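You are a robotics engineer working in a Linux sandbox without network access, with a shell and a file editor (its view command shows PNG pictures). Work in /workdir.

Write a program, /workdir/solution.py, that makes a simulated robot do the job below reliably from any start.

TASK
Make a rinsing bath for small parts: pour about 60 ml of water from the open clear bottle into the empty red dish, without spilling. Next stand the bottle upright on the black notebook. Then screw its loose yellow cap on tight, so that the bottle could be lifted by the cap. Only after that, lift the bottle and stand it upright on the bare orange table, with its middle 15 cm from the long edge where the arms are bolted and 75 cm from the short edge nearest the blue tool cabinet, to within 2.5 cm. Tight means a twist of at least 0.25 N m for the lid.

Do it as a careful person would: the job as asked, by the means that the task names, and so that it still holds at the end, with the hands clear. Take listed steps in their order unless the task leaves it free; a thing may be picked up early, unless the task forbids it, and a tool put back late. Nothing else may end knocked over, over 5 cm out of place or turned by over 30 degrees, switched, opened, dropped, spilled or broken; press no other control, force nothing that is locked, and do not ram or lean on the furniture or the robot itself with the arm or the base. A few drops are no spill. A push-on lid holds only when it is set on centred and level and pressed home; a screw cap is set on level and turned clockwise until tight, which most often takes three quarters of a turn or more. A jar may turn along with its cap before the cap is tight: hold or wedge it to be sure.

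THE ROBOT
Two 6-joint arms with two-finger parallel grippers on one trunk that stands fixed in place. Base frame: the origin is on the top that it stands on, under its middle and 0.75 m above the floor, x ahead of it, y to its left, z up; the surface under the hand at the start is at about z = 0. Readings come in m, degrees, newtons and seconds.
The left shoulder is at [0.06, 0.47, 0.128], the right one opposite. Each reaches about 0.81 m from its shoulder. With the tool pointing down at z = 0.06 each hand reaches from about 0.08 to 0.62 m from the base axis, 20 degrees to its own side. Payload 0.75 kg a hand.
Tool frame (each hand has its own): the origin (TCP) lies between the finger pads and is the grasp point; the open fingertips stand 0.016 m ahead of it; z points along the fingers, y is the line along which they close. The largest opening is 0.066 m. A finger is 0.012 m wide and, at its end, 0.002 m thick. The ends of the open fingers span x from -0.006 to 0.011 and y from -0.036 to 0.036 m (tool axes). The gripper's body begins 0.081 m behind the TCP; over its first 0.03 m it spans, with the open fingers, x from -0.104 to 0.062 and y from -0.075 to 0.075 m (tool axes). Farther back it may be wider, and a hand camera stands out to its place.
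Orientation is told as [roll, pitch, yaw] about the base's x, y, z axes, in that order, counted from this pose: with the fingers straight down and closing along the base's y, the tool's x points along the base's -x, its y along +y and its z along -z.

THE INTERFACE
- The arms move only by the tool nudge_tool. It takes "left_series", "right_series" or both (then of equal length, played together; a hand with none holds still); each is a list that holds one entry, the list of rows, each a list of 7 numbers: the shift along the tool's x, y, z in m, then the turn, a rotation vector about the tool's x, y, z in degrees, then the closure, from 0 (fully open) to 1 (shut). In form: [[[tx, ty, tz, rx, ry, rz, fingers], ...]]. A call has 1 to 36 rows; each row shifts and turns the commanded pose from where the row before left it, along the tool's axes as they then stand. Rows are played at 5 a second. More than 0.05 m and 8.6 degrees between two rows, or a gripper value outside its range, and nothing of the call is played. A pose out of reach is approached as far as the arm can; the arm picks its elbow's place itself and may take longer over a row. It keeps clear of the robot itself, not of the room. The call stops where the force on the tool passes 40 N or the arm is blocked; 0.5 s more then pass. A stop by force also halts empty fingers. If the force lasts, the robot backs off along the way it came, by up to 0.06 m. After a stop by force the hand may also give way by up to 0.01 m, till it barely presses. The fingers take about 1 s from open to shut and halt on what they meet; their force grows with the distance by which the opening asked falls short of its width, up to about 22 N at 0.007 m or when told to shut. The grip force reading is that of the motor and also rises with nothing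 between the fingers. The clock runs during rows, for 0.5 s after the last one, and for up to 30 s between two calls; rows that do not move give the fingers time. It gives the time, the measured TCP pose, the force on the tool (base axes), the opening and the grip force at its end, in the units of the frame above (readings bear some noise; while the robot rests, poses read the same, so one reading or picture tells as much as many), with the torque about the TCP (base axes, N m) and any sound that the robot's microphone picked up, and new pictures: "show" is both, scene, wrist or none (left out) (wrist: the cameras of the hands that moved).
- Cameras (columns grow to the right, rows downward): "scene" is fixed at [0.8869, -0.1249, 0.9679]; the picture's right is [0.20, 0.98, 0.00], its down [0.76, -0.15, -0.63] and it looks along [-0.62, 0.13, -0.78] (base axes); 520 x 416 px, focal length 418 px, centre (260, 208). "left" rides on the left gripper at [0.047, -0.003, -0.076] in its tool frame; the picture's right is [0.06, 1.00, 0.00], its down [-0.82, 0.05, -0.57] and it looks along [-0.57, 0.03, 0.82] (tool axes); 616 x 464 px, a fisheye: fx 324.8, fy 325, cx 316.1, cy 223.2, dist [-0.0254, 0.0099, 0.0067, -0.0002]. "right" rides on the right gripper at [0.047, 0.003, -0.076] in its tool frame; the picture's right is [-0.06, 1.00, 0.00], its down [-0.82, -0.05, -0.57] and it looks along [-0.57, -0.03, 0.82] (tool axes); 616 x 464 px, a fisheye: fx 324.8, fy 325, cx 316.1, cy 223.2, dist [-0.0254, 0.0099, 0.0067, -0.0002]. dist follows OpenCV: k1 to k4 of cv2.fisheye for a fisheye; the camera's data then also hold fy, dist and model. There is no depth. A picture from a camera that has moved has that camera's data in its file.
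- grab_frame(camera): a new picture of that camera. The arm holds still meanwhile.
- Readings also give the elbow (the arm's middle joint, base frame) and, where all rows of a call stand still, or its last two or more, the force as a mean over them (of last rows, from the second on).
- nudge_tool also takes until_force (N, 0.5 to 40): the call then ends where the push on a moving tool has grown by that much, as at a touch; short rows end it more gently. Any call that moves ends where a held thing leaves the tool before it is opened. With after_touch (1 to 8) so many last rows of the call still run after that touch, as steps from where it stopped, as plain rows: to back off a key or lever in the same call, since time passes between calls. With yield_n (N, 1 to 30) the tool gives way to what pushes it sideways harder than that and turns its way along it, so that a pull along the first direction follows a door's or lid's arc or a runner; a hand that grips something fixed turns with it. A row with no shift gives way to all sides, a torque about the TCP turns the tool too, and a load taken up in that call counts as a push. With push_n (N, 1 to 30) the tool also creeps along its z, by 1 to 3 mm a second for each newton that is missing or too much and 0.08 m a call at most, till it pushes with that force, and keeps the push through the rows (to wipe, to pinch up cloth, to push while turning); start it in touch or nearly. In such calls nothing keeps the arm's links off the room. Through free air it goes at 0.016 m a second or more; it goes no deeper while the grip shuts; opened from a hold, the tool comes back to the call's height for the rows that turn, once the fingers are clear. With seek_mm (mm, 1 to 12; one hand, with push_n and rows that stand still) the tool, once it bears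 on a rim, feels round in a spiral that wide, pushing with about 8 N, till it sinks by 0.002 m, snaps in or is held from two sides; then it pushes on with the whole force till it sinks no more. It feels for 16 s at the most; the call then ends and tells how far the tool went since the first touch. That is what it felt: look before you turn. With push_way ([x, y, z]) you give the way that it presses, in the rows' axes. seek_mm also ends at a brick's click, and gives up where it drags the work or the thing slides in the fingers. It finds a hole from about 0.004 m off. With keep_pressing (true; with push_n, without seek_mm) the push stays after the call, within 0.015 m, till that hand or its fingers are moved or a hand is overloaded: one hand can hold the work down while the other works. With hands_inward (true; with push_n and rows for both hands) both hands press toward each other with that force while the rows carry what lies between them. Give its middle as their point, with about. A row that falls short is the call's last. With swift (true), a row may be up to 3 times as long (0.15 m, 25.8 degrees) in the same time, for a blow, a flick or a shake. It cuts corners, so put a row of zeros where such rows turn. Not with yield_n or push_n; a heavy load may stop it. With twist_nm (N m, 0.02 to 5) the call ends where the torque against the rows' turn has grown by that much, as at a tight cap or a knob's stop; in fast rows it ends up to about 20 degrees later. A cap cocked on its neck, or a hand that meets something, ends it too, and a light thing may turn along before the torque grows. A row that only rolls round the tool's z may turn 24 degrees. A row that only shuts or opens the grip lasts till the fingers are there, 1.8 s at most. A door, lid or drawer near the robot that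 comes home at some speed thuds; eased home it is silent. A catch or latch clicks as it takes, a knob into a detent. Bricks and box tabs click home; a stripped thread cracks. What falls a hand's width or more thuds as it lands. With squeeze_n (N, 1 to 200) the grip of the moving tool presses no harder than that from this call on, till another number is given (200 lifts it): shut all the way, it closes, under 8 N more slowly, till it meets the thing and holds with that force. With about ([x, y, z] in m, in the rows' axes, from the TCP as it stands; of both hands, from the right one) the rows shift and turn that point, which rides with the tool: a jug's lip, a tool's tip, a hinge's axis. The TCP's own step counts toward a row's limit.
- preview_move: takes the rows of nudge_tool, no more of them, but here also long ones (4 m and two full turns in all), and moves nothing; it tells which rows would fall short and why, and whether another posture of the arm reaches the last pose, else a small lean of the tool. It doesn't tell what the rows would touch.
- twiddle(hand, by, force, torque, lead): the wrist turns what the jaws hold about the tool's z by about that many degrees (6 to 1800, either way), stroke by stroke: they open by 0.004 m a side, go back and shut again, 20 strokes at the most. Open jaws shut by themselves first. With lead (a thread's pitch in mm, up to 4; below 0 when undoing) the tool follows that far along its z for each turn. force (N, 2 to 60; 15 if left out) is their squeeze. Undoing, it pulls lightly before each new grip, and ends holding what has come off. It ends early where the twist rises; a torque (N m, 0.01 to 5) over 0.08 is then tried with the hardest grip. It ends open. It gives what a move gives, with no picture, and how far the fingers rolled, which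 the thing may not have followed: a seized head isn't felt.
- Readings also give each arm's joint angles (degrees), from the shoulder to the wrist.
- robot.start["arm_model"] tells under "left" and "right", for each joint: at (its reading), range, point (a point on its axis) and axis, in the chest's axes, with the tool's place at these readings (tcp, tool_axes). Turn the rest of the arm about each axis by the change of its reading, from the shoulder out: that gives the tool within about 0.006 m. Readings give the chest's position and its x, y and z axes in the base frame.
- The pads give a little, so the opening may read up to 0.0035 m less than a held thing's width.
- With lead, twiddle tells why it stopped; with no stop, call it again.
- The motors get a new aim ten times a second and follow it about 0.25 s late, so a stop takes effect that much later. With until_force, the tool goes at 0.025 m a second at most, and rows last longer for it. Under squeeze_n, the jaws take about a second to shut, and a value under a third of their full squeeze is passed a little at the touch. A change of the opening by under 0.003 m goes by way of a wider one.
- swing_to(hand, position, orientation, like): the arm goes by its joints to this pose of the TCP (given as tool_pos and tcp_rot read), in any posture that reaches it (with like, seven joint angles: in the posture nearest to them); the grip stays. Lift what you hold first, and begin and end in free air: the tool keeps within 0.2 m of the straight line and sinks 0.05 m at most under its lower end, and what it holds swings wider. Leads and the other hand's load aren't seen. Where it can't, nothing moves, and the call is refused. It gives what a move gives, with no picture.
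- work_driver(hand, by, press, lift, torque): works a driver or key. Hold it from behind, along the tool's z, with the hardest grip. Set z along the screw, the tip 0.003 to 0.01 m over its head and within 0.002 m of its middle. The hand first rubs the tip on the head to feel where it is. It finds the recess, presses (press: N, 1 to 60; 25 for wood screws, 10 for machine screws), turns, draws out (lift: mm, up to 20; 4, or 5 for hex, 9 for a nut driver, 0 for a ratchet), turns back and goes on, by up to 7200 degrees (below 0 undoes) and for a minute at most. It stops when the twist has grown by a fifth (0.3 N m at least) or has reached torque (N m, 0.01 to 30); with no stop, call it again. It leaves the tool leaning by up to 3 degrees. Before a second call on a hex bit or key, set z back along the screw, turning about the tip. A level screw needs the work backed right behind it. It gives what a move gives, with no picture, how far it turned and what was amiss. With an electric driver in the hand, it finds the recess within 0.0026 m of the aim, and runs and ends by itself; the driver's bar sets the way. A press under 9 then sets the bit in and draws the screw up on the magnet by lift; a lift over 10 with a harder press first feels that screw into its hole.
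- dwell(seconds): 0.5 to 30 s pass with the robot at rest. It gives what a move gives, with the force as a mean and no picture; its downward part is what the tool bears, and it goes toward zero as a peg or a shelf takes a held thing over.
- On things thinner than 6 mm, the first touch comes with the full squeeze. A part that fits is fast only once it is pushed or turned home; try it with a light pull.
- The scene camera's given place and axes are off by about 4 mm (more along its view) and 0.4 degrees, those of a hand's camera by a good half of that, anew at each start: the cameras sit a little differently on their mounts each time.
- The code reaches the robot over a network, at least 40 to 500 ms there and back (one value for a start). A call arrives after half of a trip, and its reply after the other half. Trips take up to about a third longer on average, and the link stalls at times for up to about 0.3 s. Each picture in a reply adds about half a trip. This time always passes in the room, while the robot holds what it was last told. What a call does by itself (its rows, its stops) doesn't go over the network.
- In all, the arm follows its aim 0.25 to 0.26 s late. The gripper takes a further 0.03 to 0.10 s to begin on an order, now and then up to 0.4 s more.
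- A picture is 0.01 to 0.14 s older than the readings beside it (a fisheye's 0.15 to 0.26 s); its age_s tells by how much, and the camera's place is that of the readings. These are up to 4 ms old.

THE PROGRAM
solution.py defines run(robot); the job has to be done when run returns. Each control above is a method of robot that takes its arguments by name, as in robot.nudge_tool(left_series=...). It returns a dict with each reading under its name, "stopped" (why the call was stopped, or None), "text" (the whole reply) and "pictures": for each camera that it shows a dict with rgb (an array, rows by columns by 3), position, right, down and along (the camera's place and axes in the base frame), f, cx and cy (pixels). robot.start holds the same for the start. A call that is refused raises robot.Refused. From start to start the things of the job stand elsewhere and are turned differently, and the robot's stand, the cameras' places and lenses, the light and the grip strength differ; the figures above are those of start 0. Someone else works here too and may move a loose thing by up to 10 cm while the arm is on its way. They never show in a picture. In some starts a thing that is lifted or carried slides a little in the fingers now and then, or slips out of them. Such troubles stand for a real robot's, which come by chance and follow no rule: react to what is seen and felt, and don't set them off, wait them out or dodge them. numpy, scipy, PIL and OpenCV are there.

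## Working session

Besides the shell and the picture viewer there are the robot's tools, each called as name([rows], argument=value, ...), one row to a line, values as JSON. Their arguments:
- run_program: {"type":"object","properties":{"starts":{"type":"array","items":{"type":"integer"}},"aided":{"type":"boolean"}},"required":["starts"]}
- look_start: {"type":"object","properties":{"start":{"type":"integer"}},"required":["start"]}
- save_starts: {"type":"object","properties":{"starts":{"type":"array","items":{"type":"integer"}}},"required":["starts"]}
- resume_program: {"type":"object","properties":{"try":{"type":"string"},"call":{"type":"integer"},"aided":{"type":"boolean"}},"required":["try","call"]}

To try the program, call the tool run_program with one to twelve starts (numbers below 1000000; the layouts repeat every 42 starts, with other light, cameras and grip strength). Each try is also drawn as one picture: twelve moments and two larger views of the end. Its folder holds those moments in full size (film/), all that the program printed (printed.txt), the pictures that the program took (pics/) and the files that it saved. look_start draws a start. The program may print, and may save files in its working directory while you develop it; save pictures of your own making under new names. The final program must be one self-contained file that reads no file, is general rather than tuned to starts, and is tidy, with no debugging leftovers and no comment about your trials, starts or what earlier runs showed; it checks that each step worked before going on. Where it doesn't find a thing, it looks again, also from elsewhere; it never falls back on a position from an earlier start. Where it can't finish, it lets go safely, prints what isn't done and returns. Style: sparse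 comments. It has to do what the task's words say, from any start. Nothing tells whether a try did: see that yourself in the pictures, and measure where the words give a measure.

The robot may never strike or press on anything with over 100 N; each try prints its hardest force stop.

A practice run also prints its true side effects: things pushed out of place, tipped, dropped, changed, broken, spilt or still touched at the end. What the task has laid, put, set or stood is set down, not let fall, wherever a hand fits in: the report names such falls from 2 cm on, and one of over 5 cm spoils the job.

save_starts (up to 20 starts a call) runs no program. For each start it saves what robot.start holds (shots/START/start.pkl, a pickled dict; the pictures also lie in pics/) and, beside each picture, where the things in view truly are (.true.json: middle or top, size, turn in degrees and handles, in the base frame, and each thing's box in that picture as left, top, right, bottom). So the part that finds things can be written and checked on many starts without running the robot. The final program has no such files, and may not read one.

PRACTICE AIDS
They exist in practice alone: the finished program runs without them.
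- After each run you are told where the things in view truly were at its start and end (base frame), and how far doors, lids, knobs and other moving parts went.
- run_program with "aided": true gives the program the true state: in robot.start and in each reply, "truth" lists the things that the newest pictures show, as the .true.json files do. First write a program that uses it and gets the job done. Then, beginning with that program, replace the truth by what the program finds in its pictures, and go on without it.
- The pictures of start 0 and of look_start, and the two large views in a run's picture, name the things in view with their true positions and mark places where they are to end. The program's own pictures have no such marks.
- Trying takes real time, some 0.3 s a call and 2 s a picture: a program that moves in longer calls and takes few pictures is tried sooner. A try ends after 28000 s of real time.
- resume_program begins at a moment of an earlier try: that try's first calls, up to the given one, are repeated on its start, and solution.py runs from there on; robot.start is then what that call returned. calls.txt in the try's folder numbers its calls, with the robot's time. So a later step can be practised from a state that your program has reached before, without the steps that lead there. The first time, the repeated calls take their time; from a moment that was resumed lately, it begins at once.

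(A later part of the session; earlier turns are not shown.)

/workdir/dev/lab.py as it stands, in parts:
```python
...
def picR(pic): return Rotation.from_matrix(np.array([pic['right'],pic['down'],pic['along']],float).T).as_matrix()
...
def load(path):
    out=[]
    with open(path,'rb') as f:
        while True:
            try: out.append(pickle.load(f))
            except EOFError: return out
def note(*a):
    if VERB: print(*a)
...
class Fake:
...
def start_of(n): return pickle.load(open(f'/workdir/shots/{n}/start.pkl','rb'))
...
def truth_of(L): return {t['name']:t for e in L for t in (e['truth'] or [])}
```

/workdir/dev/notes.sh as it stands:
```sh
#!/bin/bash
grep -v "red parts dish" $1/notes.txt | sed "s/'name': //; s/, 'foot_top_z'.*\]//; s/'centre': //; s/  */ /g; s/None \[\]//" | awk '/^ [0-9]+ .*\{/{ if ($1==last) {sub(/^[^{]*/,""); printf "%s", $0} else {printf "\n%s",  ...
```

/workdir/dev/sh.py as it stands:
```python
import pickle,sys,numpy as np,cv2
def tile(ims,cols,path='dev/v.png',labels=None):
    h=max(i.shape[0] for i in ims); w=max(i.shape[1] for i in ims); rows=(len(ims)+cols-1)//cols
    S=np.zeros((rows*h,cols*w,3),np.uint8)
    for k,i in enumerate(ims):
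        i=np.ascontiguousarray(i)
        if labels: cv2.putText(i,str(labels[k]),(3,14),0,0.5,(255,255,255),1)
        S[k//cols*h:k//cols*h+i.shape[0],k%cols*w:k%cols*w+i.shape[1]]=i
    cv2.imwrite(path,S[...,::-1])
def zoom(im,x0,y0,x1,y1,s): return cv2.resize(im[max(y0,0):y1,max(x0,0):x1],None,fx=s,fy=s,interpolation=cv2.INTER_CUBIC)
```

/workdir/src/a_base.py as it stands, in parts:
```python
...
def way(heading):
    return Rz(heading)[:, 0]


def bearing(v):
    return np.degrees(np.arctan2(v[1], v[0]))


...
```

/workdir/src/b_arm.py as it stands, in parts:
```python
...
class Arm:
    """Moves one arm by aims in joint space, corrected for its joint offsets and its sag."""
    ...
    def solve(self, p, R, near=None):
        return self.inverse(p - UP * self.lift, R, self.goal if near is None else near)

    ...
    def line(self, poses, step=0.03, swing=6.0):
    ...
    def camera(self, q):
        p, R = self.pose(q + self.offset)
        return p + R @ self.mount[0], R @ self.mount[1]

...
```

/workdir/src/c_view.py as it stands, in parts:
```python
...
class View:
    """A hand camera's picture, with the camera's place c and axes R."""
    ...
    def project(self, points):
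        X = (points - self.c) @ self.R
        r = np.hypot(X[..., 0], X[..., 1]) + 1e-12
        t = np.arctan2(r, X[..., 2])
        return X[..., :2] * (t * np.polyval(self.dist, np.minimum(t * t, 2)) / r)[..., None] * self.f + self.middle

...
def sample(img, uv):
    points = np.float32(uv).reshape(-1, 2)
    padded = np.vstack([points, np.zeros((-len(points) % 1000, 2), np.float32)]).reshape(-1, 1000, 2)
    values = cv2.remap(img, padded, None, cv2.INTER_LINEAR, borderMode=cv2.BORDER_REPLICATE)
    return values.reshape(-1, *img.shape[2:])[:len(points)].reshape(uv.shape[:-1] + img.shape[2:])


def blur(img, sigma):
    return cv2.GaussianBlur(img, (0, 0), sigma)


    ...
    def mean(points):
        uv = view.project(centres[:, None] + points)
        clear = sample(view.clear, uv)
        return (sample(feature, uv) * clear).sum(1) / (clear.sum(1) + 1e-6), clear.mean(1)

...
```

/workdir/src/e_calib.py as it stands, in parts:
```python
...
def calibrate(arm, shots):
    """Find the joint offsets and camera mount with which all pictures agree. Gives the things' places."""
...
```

View /workdir/dev/v.png

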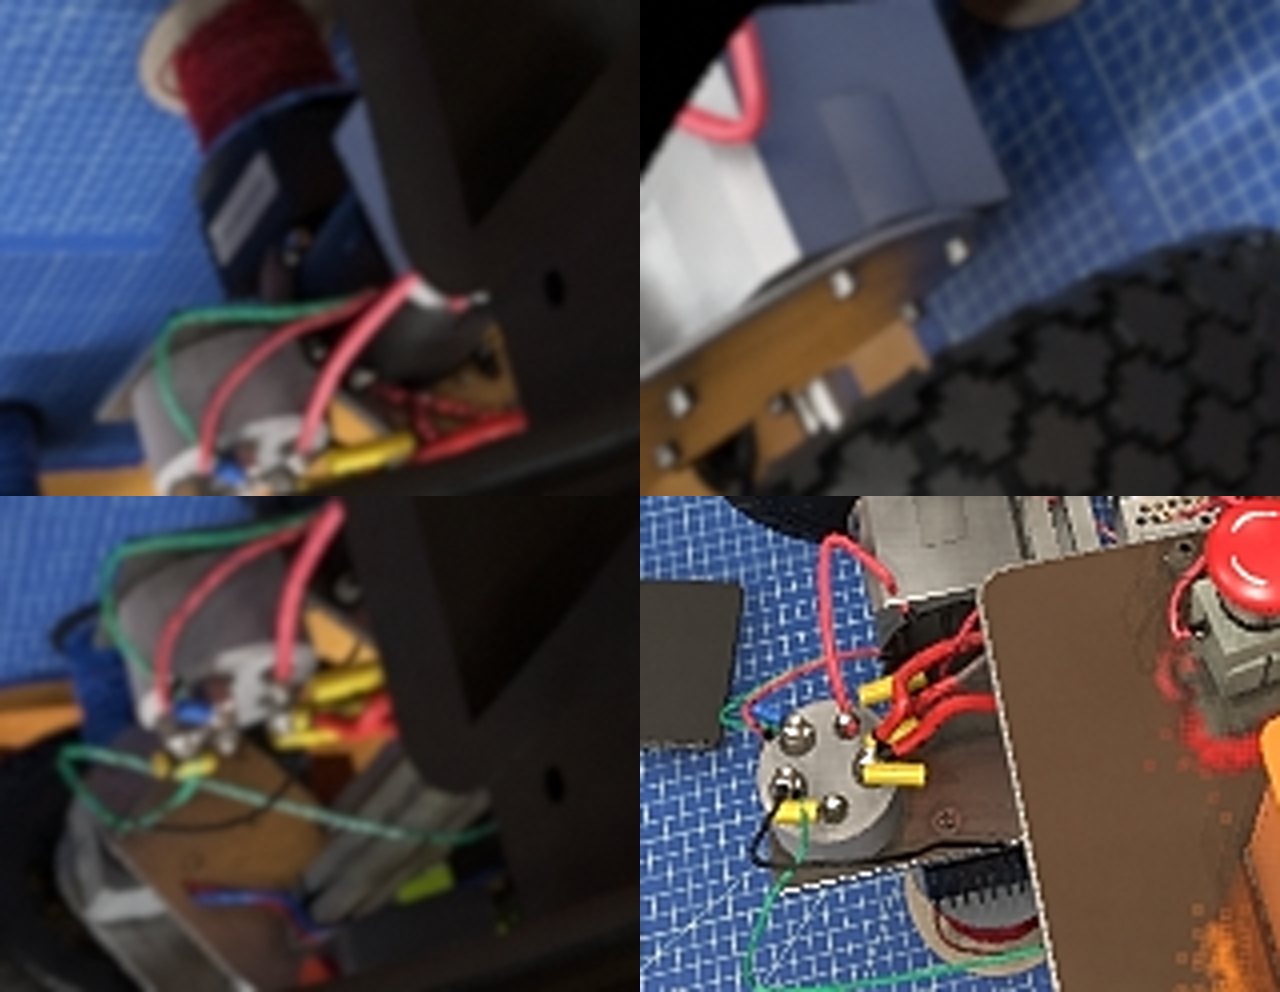

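```bash
cd /workdir && cat > dev/e5.py <<'E'
from lab import *
L=load('runs/021_start33/log.pkl')
arm=Arm(Fake(start_of(33)),'right'); P=calibrate(arm,[(e['pic'],e['q']) for e in L[2:]])
v=View(L[2]['pic'],*arm.camera(L[2]['q']),True)
s=start_of(0)['pictures']['scene']; c=np.array(s['position']); R=picR(s)
def sp(X):
    Y=(X-c)@R; return Y[:2]/Y[2]*s['f']+[s['cx'],s['cy']]
for a,b in (((456,452),(212,348.5)),((483,409.5),(207.5,303)),((421,421),(181,346))):
    r=least_squares(lambda X:np.r_[v.project(X)-a,sp(X)-b],[0.55,-0.2,0.25]); print(r.x,r.fun)
for z in (0.3,0.345): print(least_squares(lambda X:sp(np.r_[X,z])-(246,312),[0.55,-0.2]).x)
E
python dev/e5.py; bash dev/notes.sh runs/018_start0 220 | sed -n 8,50p
```

```text
[ 0.5998 -0.1491  0.2381] [-2.5312  0.2656  2.3753 -2.1676]
[ 0.5113 -0.1529  0.2294] [ 0.7448 -0.0814 -0.7652  0.8611]
[ 0.57   -0.207   0.2013] [-1.9068  0.2802  2.1368 -1.613 ]
[ 0.5756 -0.0862]
[ 0.5966 -0.0888]
 2 centre {'water bottle', [0.455, -0.313, 0.125], 'yaw': -149.0, 'tilt': 0}{'lid', [0.455, -0.313, 0.229], 'yaw': -135.0, 'tilt': 0}
 centre cap [ 0.4531 -0.3121 0.2225 0.0079] 0.3 cap in tool [-0.7 1.2 35.4]
moved t 460.6 p [ 0.4536 -0.3134 0.2551] aim-p [-0.6 -2.1 -3.5] [-0.2 0.4 -0.1] q [ 22.1 11.8 69.6 0.3 96. -154.1] F [17. 8.2 8.6] T [-0.1, 0.43, -0.02] w 0.0489 0.1 
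 3 centre {'water bottle', [0.455, -0.313, 0.125], 'yaw': -149.0, 'tilt': 0}{'lid', [0.455, -0.313, 0.229], 'yaw': -135.0, 'tilt': 0}
 centre cap [ 0.453 -0.3121 0.2234 0.0072] 0.23 cap in tool [-0.9 -1.2 31.7]
shut t 462.9 p [ 0.454 -0.314 0.2546] aim-p [-1. -1.5 -3. ] [-0. 0.5 -0.1] q [ 22.1 11.8 69.7 0.1 95.9 -154.1] F [8.5 3.5 0.5] T [0.14, 0.04, -0.02] w 0.0232 0.0 
 4 shut {'water bottle', [0.455, -0.313, 0.125], 'yaw': -149.0, 'tilt': 0}{'lid', [0.455, -0.313, 0.229], 'yaw': -135.0, 'tilt': 0}
down t 465.0 p [ 0.4533 -0.3143 0.2527] aim-p [-0.3 -1.2 -5.1] [-0.1 0.6 -0.1] q [ 22.1 11.5 70.5 0.1 95.3 -154.1] F [17.1 6.8 9.8] T [-0.05, 0.41, 0.01] w 0.0232 0.0 
 5 down {'water bottle', [0.455, -0.313, 0.125], 'yaw': -149.0, 'tilt': 0}{'lid', [0.455, -0.313, 0.229], 'yaw': -135.0, 'tilt': 0}
push [-0. 0.1216 0.0439 -0.0007 0.009 -0. ]
drift [ 0. -0.4 0.2]
press 12 t 467.1 p [ 0.4533 -0.3147 0.2529] aim-p [-0.3 -0.8 -5.3] [-0.2 0.6 -0.1] q [ 22. 11.4 70.6 0.2 95.2 -154.2] F [4.6 1.3 9. ] T [0.11, -0.04, 0.03] w 0.0232 0.1 
drift [ 0.3 -1.8 -0.3]
turn t 469.5 p [ 0.4536 -0.3162 0.2523] aim-p [-0.6 0.6 -4.8] [ 0. 0.6 -0.2] q [ 21.9 11.4 70.7 0. 95.2 -139.4] F [ 6.7 2.1 10.8] T [0.05, 0.02, 0.15] w 0.0232 0.0 
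 6 turn {'water bottle', [0.454, -0.314, 0.125], 'yaw': -157.0, 'tilt': 0}{'lid', [0.454, -0.314, 0.229], 'yaw': -143.0, 'tilt': 0}
drift [-0.6 -2.2 0.1]
turn t 472.4 p [ 0.4527 -0.3165 0.2528] aim-p [ 0.3 1. -5.2] [ 0. 0.6 -0.4] q [ 21.9 11.2 70.9 0. 95.2 -124.6] F [10.3 3.1 15.5] T [-0.25, 0.44, 0.12] w 0.0232 0.6 
 7 turn {'water bottle', [0.452, -0.315, 0.125], 'yaw': -166.0, 'tilt': 0}{'lid', [0.452, -0.314, 0.229], 'yaw': -151.0, 'tilt': 0}
drift [-0.9 -2.3 -0.4]
press 20 t 474.4 p [ 0.4524 -0.3166 0.2522] aim-p [ 0.6 1.1 -4.6] [ 0.1 0.5 -0.1] q [ 21.9 11.2 71. 0. 95.2 -124.3] F [12.9 3.2 24.8] T [-0.12, 0.45, 0.01] w 0.0232 0.1 
drift [-1.9 -1.5 -0.9]
turn t 476.6 p [ 0.4514 -0.3158 0.2517] aim-p [ 1.6 0.3 -4.1] [ 0.2 0.3 -0.9] q [ 22.1 11.2 71.1 -0.1 95.3 -109.9] F [-1.4 0.2 15.1] T [-0.03, 0.18, 0.23] w 0.0228 0.5 
 8 turn {'water bottle', [0.451, -0.313, 0.125], 'yaw': -180.0, 'tilt': 0}{'lid', [0.451, -0.313, 0.229], 'yaw': -166.0, 'tilt': 0}
drift [-2.1 -0.8 -0.9]
turn t 479.4 p [ 0.4511 -0.3152 0.2517] aim-p [ 1.8 -0.4 -4.1] [ 0.2 0.3 -1.1] q [ 22.2 11.2 71.1 -0.1 95.3 -95. ] F [-0.2 -0.3 14.3] T [-0.1, 0.2, 0.19] w 0.0228 0.5 
 9 turn {'water bottle', [0.451, -0.313, 0.125], 'yaw': 165.0, 'tilt': 0}{'lid', [0.451, -0.313, 0.229], 'yaw': 180.0, 'tilt': 0}
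drift [-1.9 -1.5 -0.9]
press 26 t 481.5 p [ 0.4514 -0.3158 0.2517] aim-p [ 1.6 0.3 -4.1] [ 0.2 0.3 -0.5] q [ 22.1 11.2 71.1 -0.1 95.3 -94.5] F [ 3.3 0.7 23.9] T [-0.23, 0.08, 0.06] w 0.0228 0.0 
drift [-1.9 -1.5 -0.9]
turn t 483.6 p [ 0.4514 -0.3158 0.2517] aim-p [ 1.6 0.3 -4.1] [ 0.2 0.3 -1.3] q [ 22.1 11.2 71.1 -0.1 95.3 -80.3] F [-0.3 -1.2 21.3] T [-0.15, 0.09, 0.26] w 0.0228 0.5 
 10 turn {'water bottle', [0.451, -0.313, 0.125], 'yaw': 153.0, 'tilt': 0}{'lid', [0.451, -0.313, 0.229], 'yaw': 165.0, 'tilt': 0}
drift [-1.9 -1.5 -0.9]
turn t 486.6 p [ 0.4514 -0.3158 0.2517] aim-p [ 1.6 0.3 -4.1] [ 0.2 0.3 -1.2] q [ 22.1 11.2 71.1 -0.1 95.3 -65.2] F [-6.7 -3.2 16.9] T [-0.08, -0.04, 0.26] w 0.0228 0.5 
 11 turn {'water bottle', [0.452, -0.313, 0.125], 'yaw': 138.0, 'tilt': 0}{'lid', [0.452, -0.313, 0.229], 'yaw': 150.0, 'tilt': 0}
drift [-2.3 -1.3 -0.9]
press 32 t 488.6 p [ 0.451 -0.3156 0.2517] aim-p [ 2. 0.1 -4.1] [ 0.2 0.2 -0.6] q [ 22.1 11.2 71.1 0. 95.4 -64.6] F [-12. -4.4 16.9] T [-0.11, -0.34, 0.06] w 0.0228 0.3 
drift [-2.3 -1.3 -0.9]
turn t 490.8 p [ 0.451 -0.3156 0.2517] aim-p [ 2. 0.1 -4.1] [ 0.2 0.2 -1.5] q [ 22.1 11.2 71.1 0. 95.4 -50.5] F [ 0.5 -1.3 27.9] T [-0.18, 0.39, 0.34] w 0.0228 0.2 
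 12 turn {'water bottle', [0.452, -0.313, 0.125], 'yaw': 125.0, 'tilt': 0}{'lid', [0.452, -0.313, 0.229], 'yaw': 135.0, 'tilt': 0}
drift [-2.3 -1.3 -0.9]
turn t 493.7 p [ 0.451 -0.3156 0.2517] aim-p [ 2. 0.1 -4.1] [ 0.2 0.2 -1.6] q [ 22.1 11.2 71.1 0. 95.4 -35.6] F [-0.1 -1.1 29.2] T [-0.21, 0.4, 0.31] w 0.0228 0.4 
 13 turn {'water bottle', [0.452, -0.313, 0.125], 'yaw': 111.0, 'tilt': 0}{'lid', [0.452, -0.313, 0.229], 'yaw': 121.0, 'tilt': 0}
drift [-2.3 -1.3 -0.9]
```

```bash
cd /workdir && cat > dev/e2.py <<'E'
from lab import *
L=pickle.load(open('runs/010_start0/log.pkl','rb'))
print([(i,e.get('tag'),e['cam']) for i,e in enumerate(L) if e.get('tag')])
S=[e for e in L if e.get('tag') in ('t70','up','over nb','r85.0b')]+[L[3],L[36]]
for r in ('008','009'):
    M=pickle.load(open(f'runs/{r}_start0/log.pkl','rb')); print([(i,e.get('tag')) for i,e in enumerate(M)][:24])
    if r=='008': S+=M[:9]
ims=[cv2.resize(e['pic']['rgb'],None,fx=0.6,fy=0.6) for e in S]
tile(ims,4,labels=[e.get('tag') for e in S])
E
python dev/e2.py
```

```text
[(0, 'dish', 'right'), (1, 'dish', 'right'), (2, 't70', 'right'), (5, 'r76.0b', 'right'), (8, 'r77.0b', 'right'), (11, 'r78.0b', 'right'), (14, 'r79.0b', 'right'), (17, 'r80.0b', 'right'), (20, 'r81.0b', 'right'), (23, 'r82.0b', 'right'), (26, 'r83.0b', 'right'), (29, 'r84.0b', 'right'), (32, 'r85.0b', 'right'), (35, 'r86.0b', 'right'), (38, 'r87.0b', 'right'), (41, 'r88.0b', 'right'), (44, 't70', 'right'), (46, 'up', 'right'), (47, 'over nb', 'right'), (48, 'dish', 'right'), (49, 'dish', 'right')]
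[(0, 'pre'), (1, 'pre2'), (2, 'down'), (3, 'shut'), (4, 'lift'), (5, 'upright')]
[(0, 'over'), (1, 'pre'), (2, 'pre'), (3, 'down'), (4, 'shut'), (5, 'lift'), (6, 't62'), (7, ''), (8, 'r64.0'), (9, 'r64.0b'), (10, 'r65.5'), (11, 'r65.5b'), (12, 'r67.0'), (13, 'r67.0b'), (14, 'r68.5'), (15, 'r68.5b'), (16, 'r70.0'), (17, 'r70.0b'), (18, 'r71.5'), (19, 'r71.5b'), (20, 'r73.0'), (21, 'r73.0b'), (22, 'r74.5'), (23, 'r74.5b')]
```

View /workdir/dev/v.png

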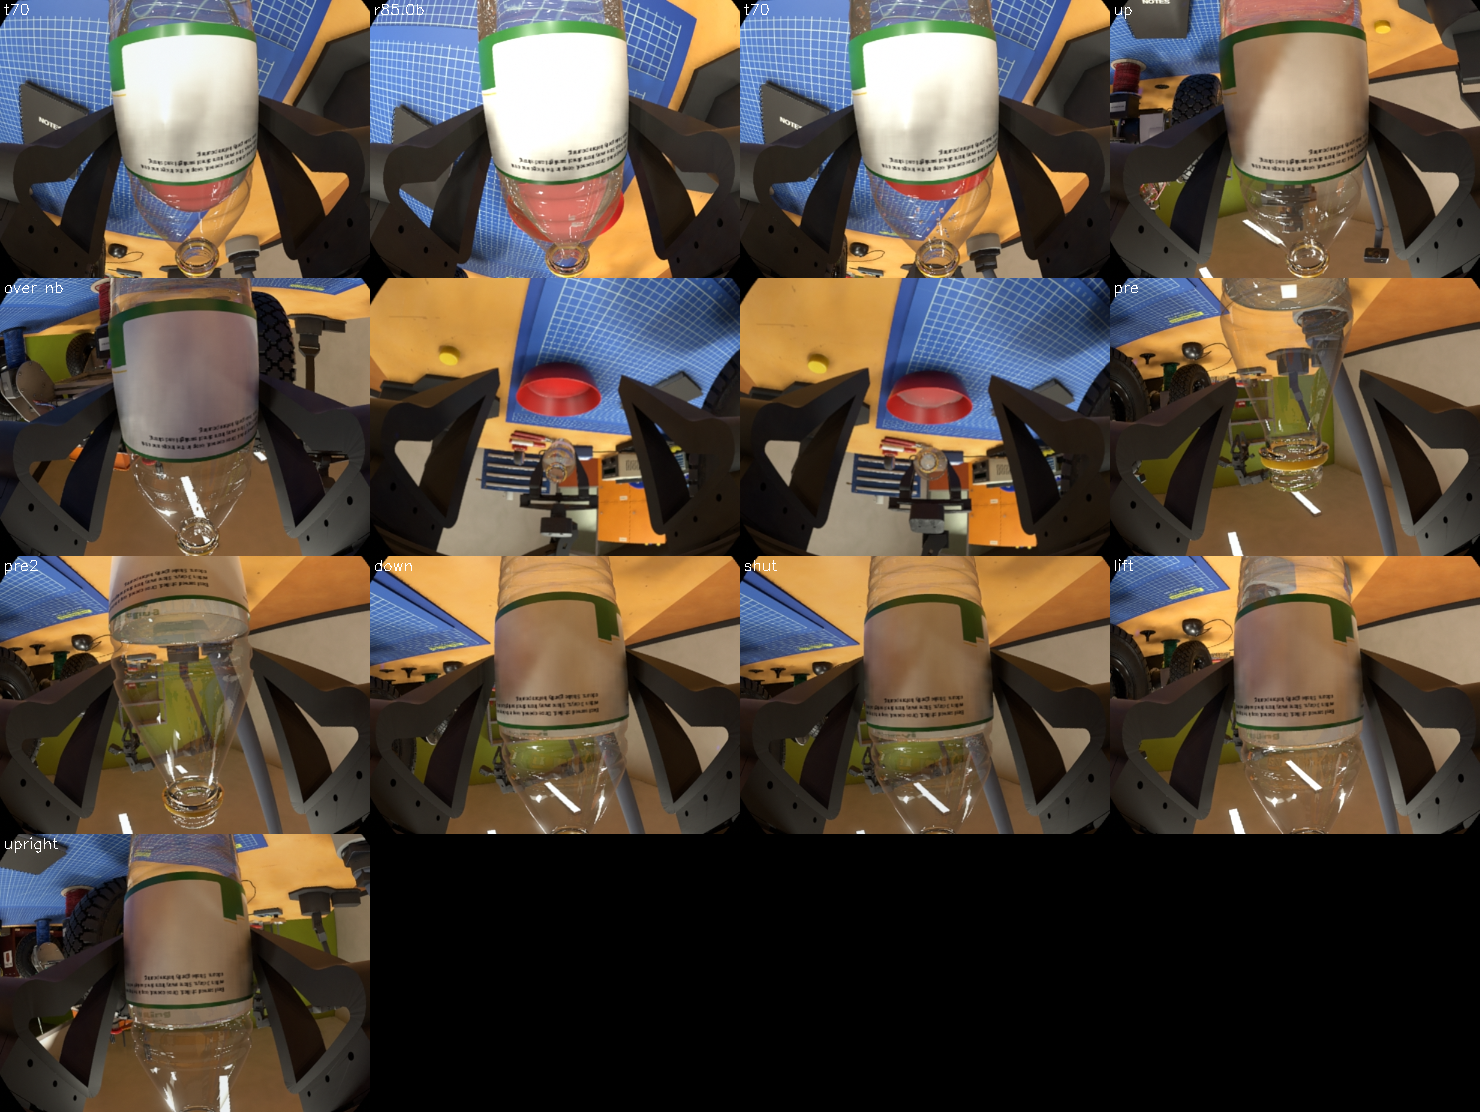

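```bash
cd /workdir && cat >> src/d_find.py <<'E'


def find_table_edge(view, near, facing):
    """A point on the edge that faces a bearing, and its normal. The top is yellower than the floor."""
    r, g, b = cv2.split(blur(view.img, 1) + 4)
    orange = cv2.erode(np.float32((r > 1.1 * g) & (g > 1.25 * b) & (g > 0.5 * np.median(g)) & (view.clear > 0)),
                       np.ones((9, 9)))
    across, along, lines = np.arange(-0.13, 0.13, 0.001), np.arange(-0.12, 0.12, 0.003), []
    for a in facing + np.arange(-6, 6.1, 0.5):
        uv = view.project(near + along[:, None, None] * way(a + 90) + across[:, None] * way(a))
        fall = -gaussian_filter1d(sample(np.log(g / r), uv), 2.5, axis=1, order=1, mode='nearest')
        score = (np.clip(fall, -0.02, 0.02) * sample(orange, uv)).mean(0)
        lines.append((score.max(), near + way(a) * across[np.argmax(score)], way(a)))
    score, point, normal = max(lines, key=lambda line: line[0])
    note('    edge', round(score, 4), point, round(bearing(normal), 1))  #D
    return (point, normal) if score > 0.003 else None
E
cat > dev/e6.py <<'E'
from lab import *
import lab
for d in sorted(glob.glob('runs/021_*')):
    n=int(d.split('start')[1]); L=load(d+'/log.pkl'); arm=Arm(Fake(start_of(n)),'right')
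    P=calibrate(arm,[(e['pic'],e['q']) for e in L[2:]]); T=truth_of(L)
    sh=np.array(T['lid']['centre'][:2])-[0.08,-0.3]
    V=[View(e['pic'],*arm.camera(e['q']),True) for e in L]
    rec=[]; old=lab.note; lab.note=lambda *a: rec.append(a[1:])
    E=[find_table_edge(V[i],np.array(c),f) for i,c,f in ((0,[0.05,-0.97,0],-90),(1,[0.05,-0.97,0],-90),(7,[-0.12,-0.22,0],180),(8,[-0.12,-0.22,0],180))]
    lab.note=old
    g=np.linalg.solve([E[1][1][:2],E[3][1][:2]],[E[1][0]@E[1][1]-0.75,E[3][0]@E[3][1]-0.15])
    print(n,sh,'goal err',np.round((g-P['cap'][:2]-[-0.03,0.05])*1000,1),*[(round(float(s),3),p[:2].round(3).tolist(),float(a)) for s,p,a in rec])
E
python dev/e6.py
```

```text
1 [-0.05  0.05] goal err [-0.5 -4. ] (0.009, [0.05, -0.954], -91.5) (0.011, [0.05, -0.955], -91.0) (0.015, [-0.146, -0.22], 179.0) (0.009, [-0.146, -0.22], 179.5)
13 [0. 0.] goal err [-0.5 -7.3] (0.006, [0.053, -1.008], -86.0) (0.02, [0.05, -1.004], -90.5) (0.007, [-0.115, -0.22], -179.0) (0.007, [-0.116, -0.22], -179.5)
20 [-0.05  0.05] goal err [-5.6 -4.9] (0.007, [0.051, -0.952], -92.0) (0.014, [0.05, -0.955], -91.5) (0.017, [-0.148, -0.22], -179.0) (0.009, [-0.153, -0.221], -177.5)
28 [-0.05  0.05] goal err [-0.2 -5.2] (0.002, [0.052, -0.942], -94.0) (0.018, [0.05, -0.951], -88.5) (0.012, [-0.157, -0.221], -178.5) (0.006, [-0.157, -0.221], -179.0)
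33 [0. 0.] goal err [-0.2 -2.7] (0.004, [0.051, -1.002], -89.0) (0.013, [0.05, -1.001], -90.0) (0.011, [-0.102, -0.22], -179.0) (0.009, [-0.101, -0.22], -179.5)
37 [0. 0.] goal err [ 0.3 -4. ] (0.012, [0.051, -1.0], -89.0) (0.015, [0.049, -1.003], -92.0) (0.013, [-0.108, -0.22], 180.0) (0.007, [-0.11, -0.22], 180.0)
4 [0. 0.] goal err [2.  0.9] (0.009, [0.05, -0.997], -90.5) (0.017, [0.049, -0.999], -91.5) (0.012, [-0.104, -0.22], 180.0) (0.006, [-0.103, -0.22], 179.5)
7 [0. 0.] goal err [ 0.9 -5.6] (0.007, [0.049, -1.003], -92.0) (0.014, [0.049, -1.005], -92.0) (0.015, [-0.088, -0.22], -179.5) (0.009, [-0.088, -0.22], 179.5)
```

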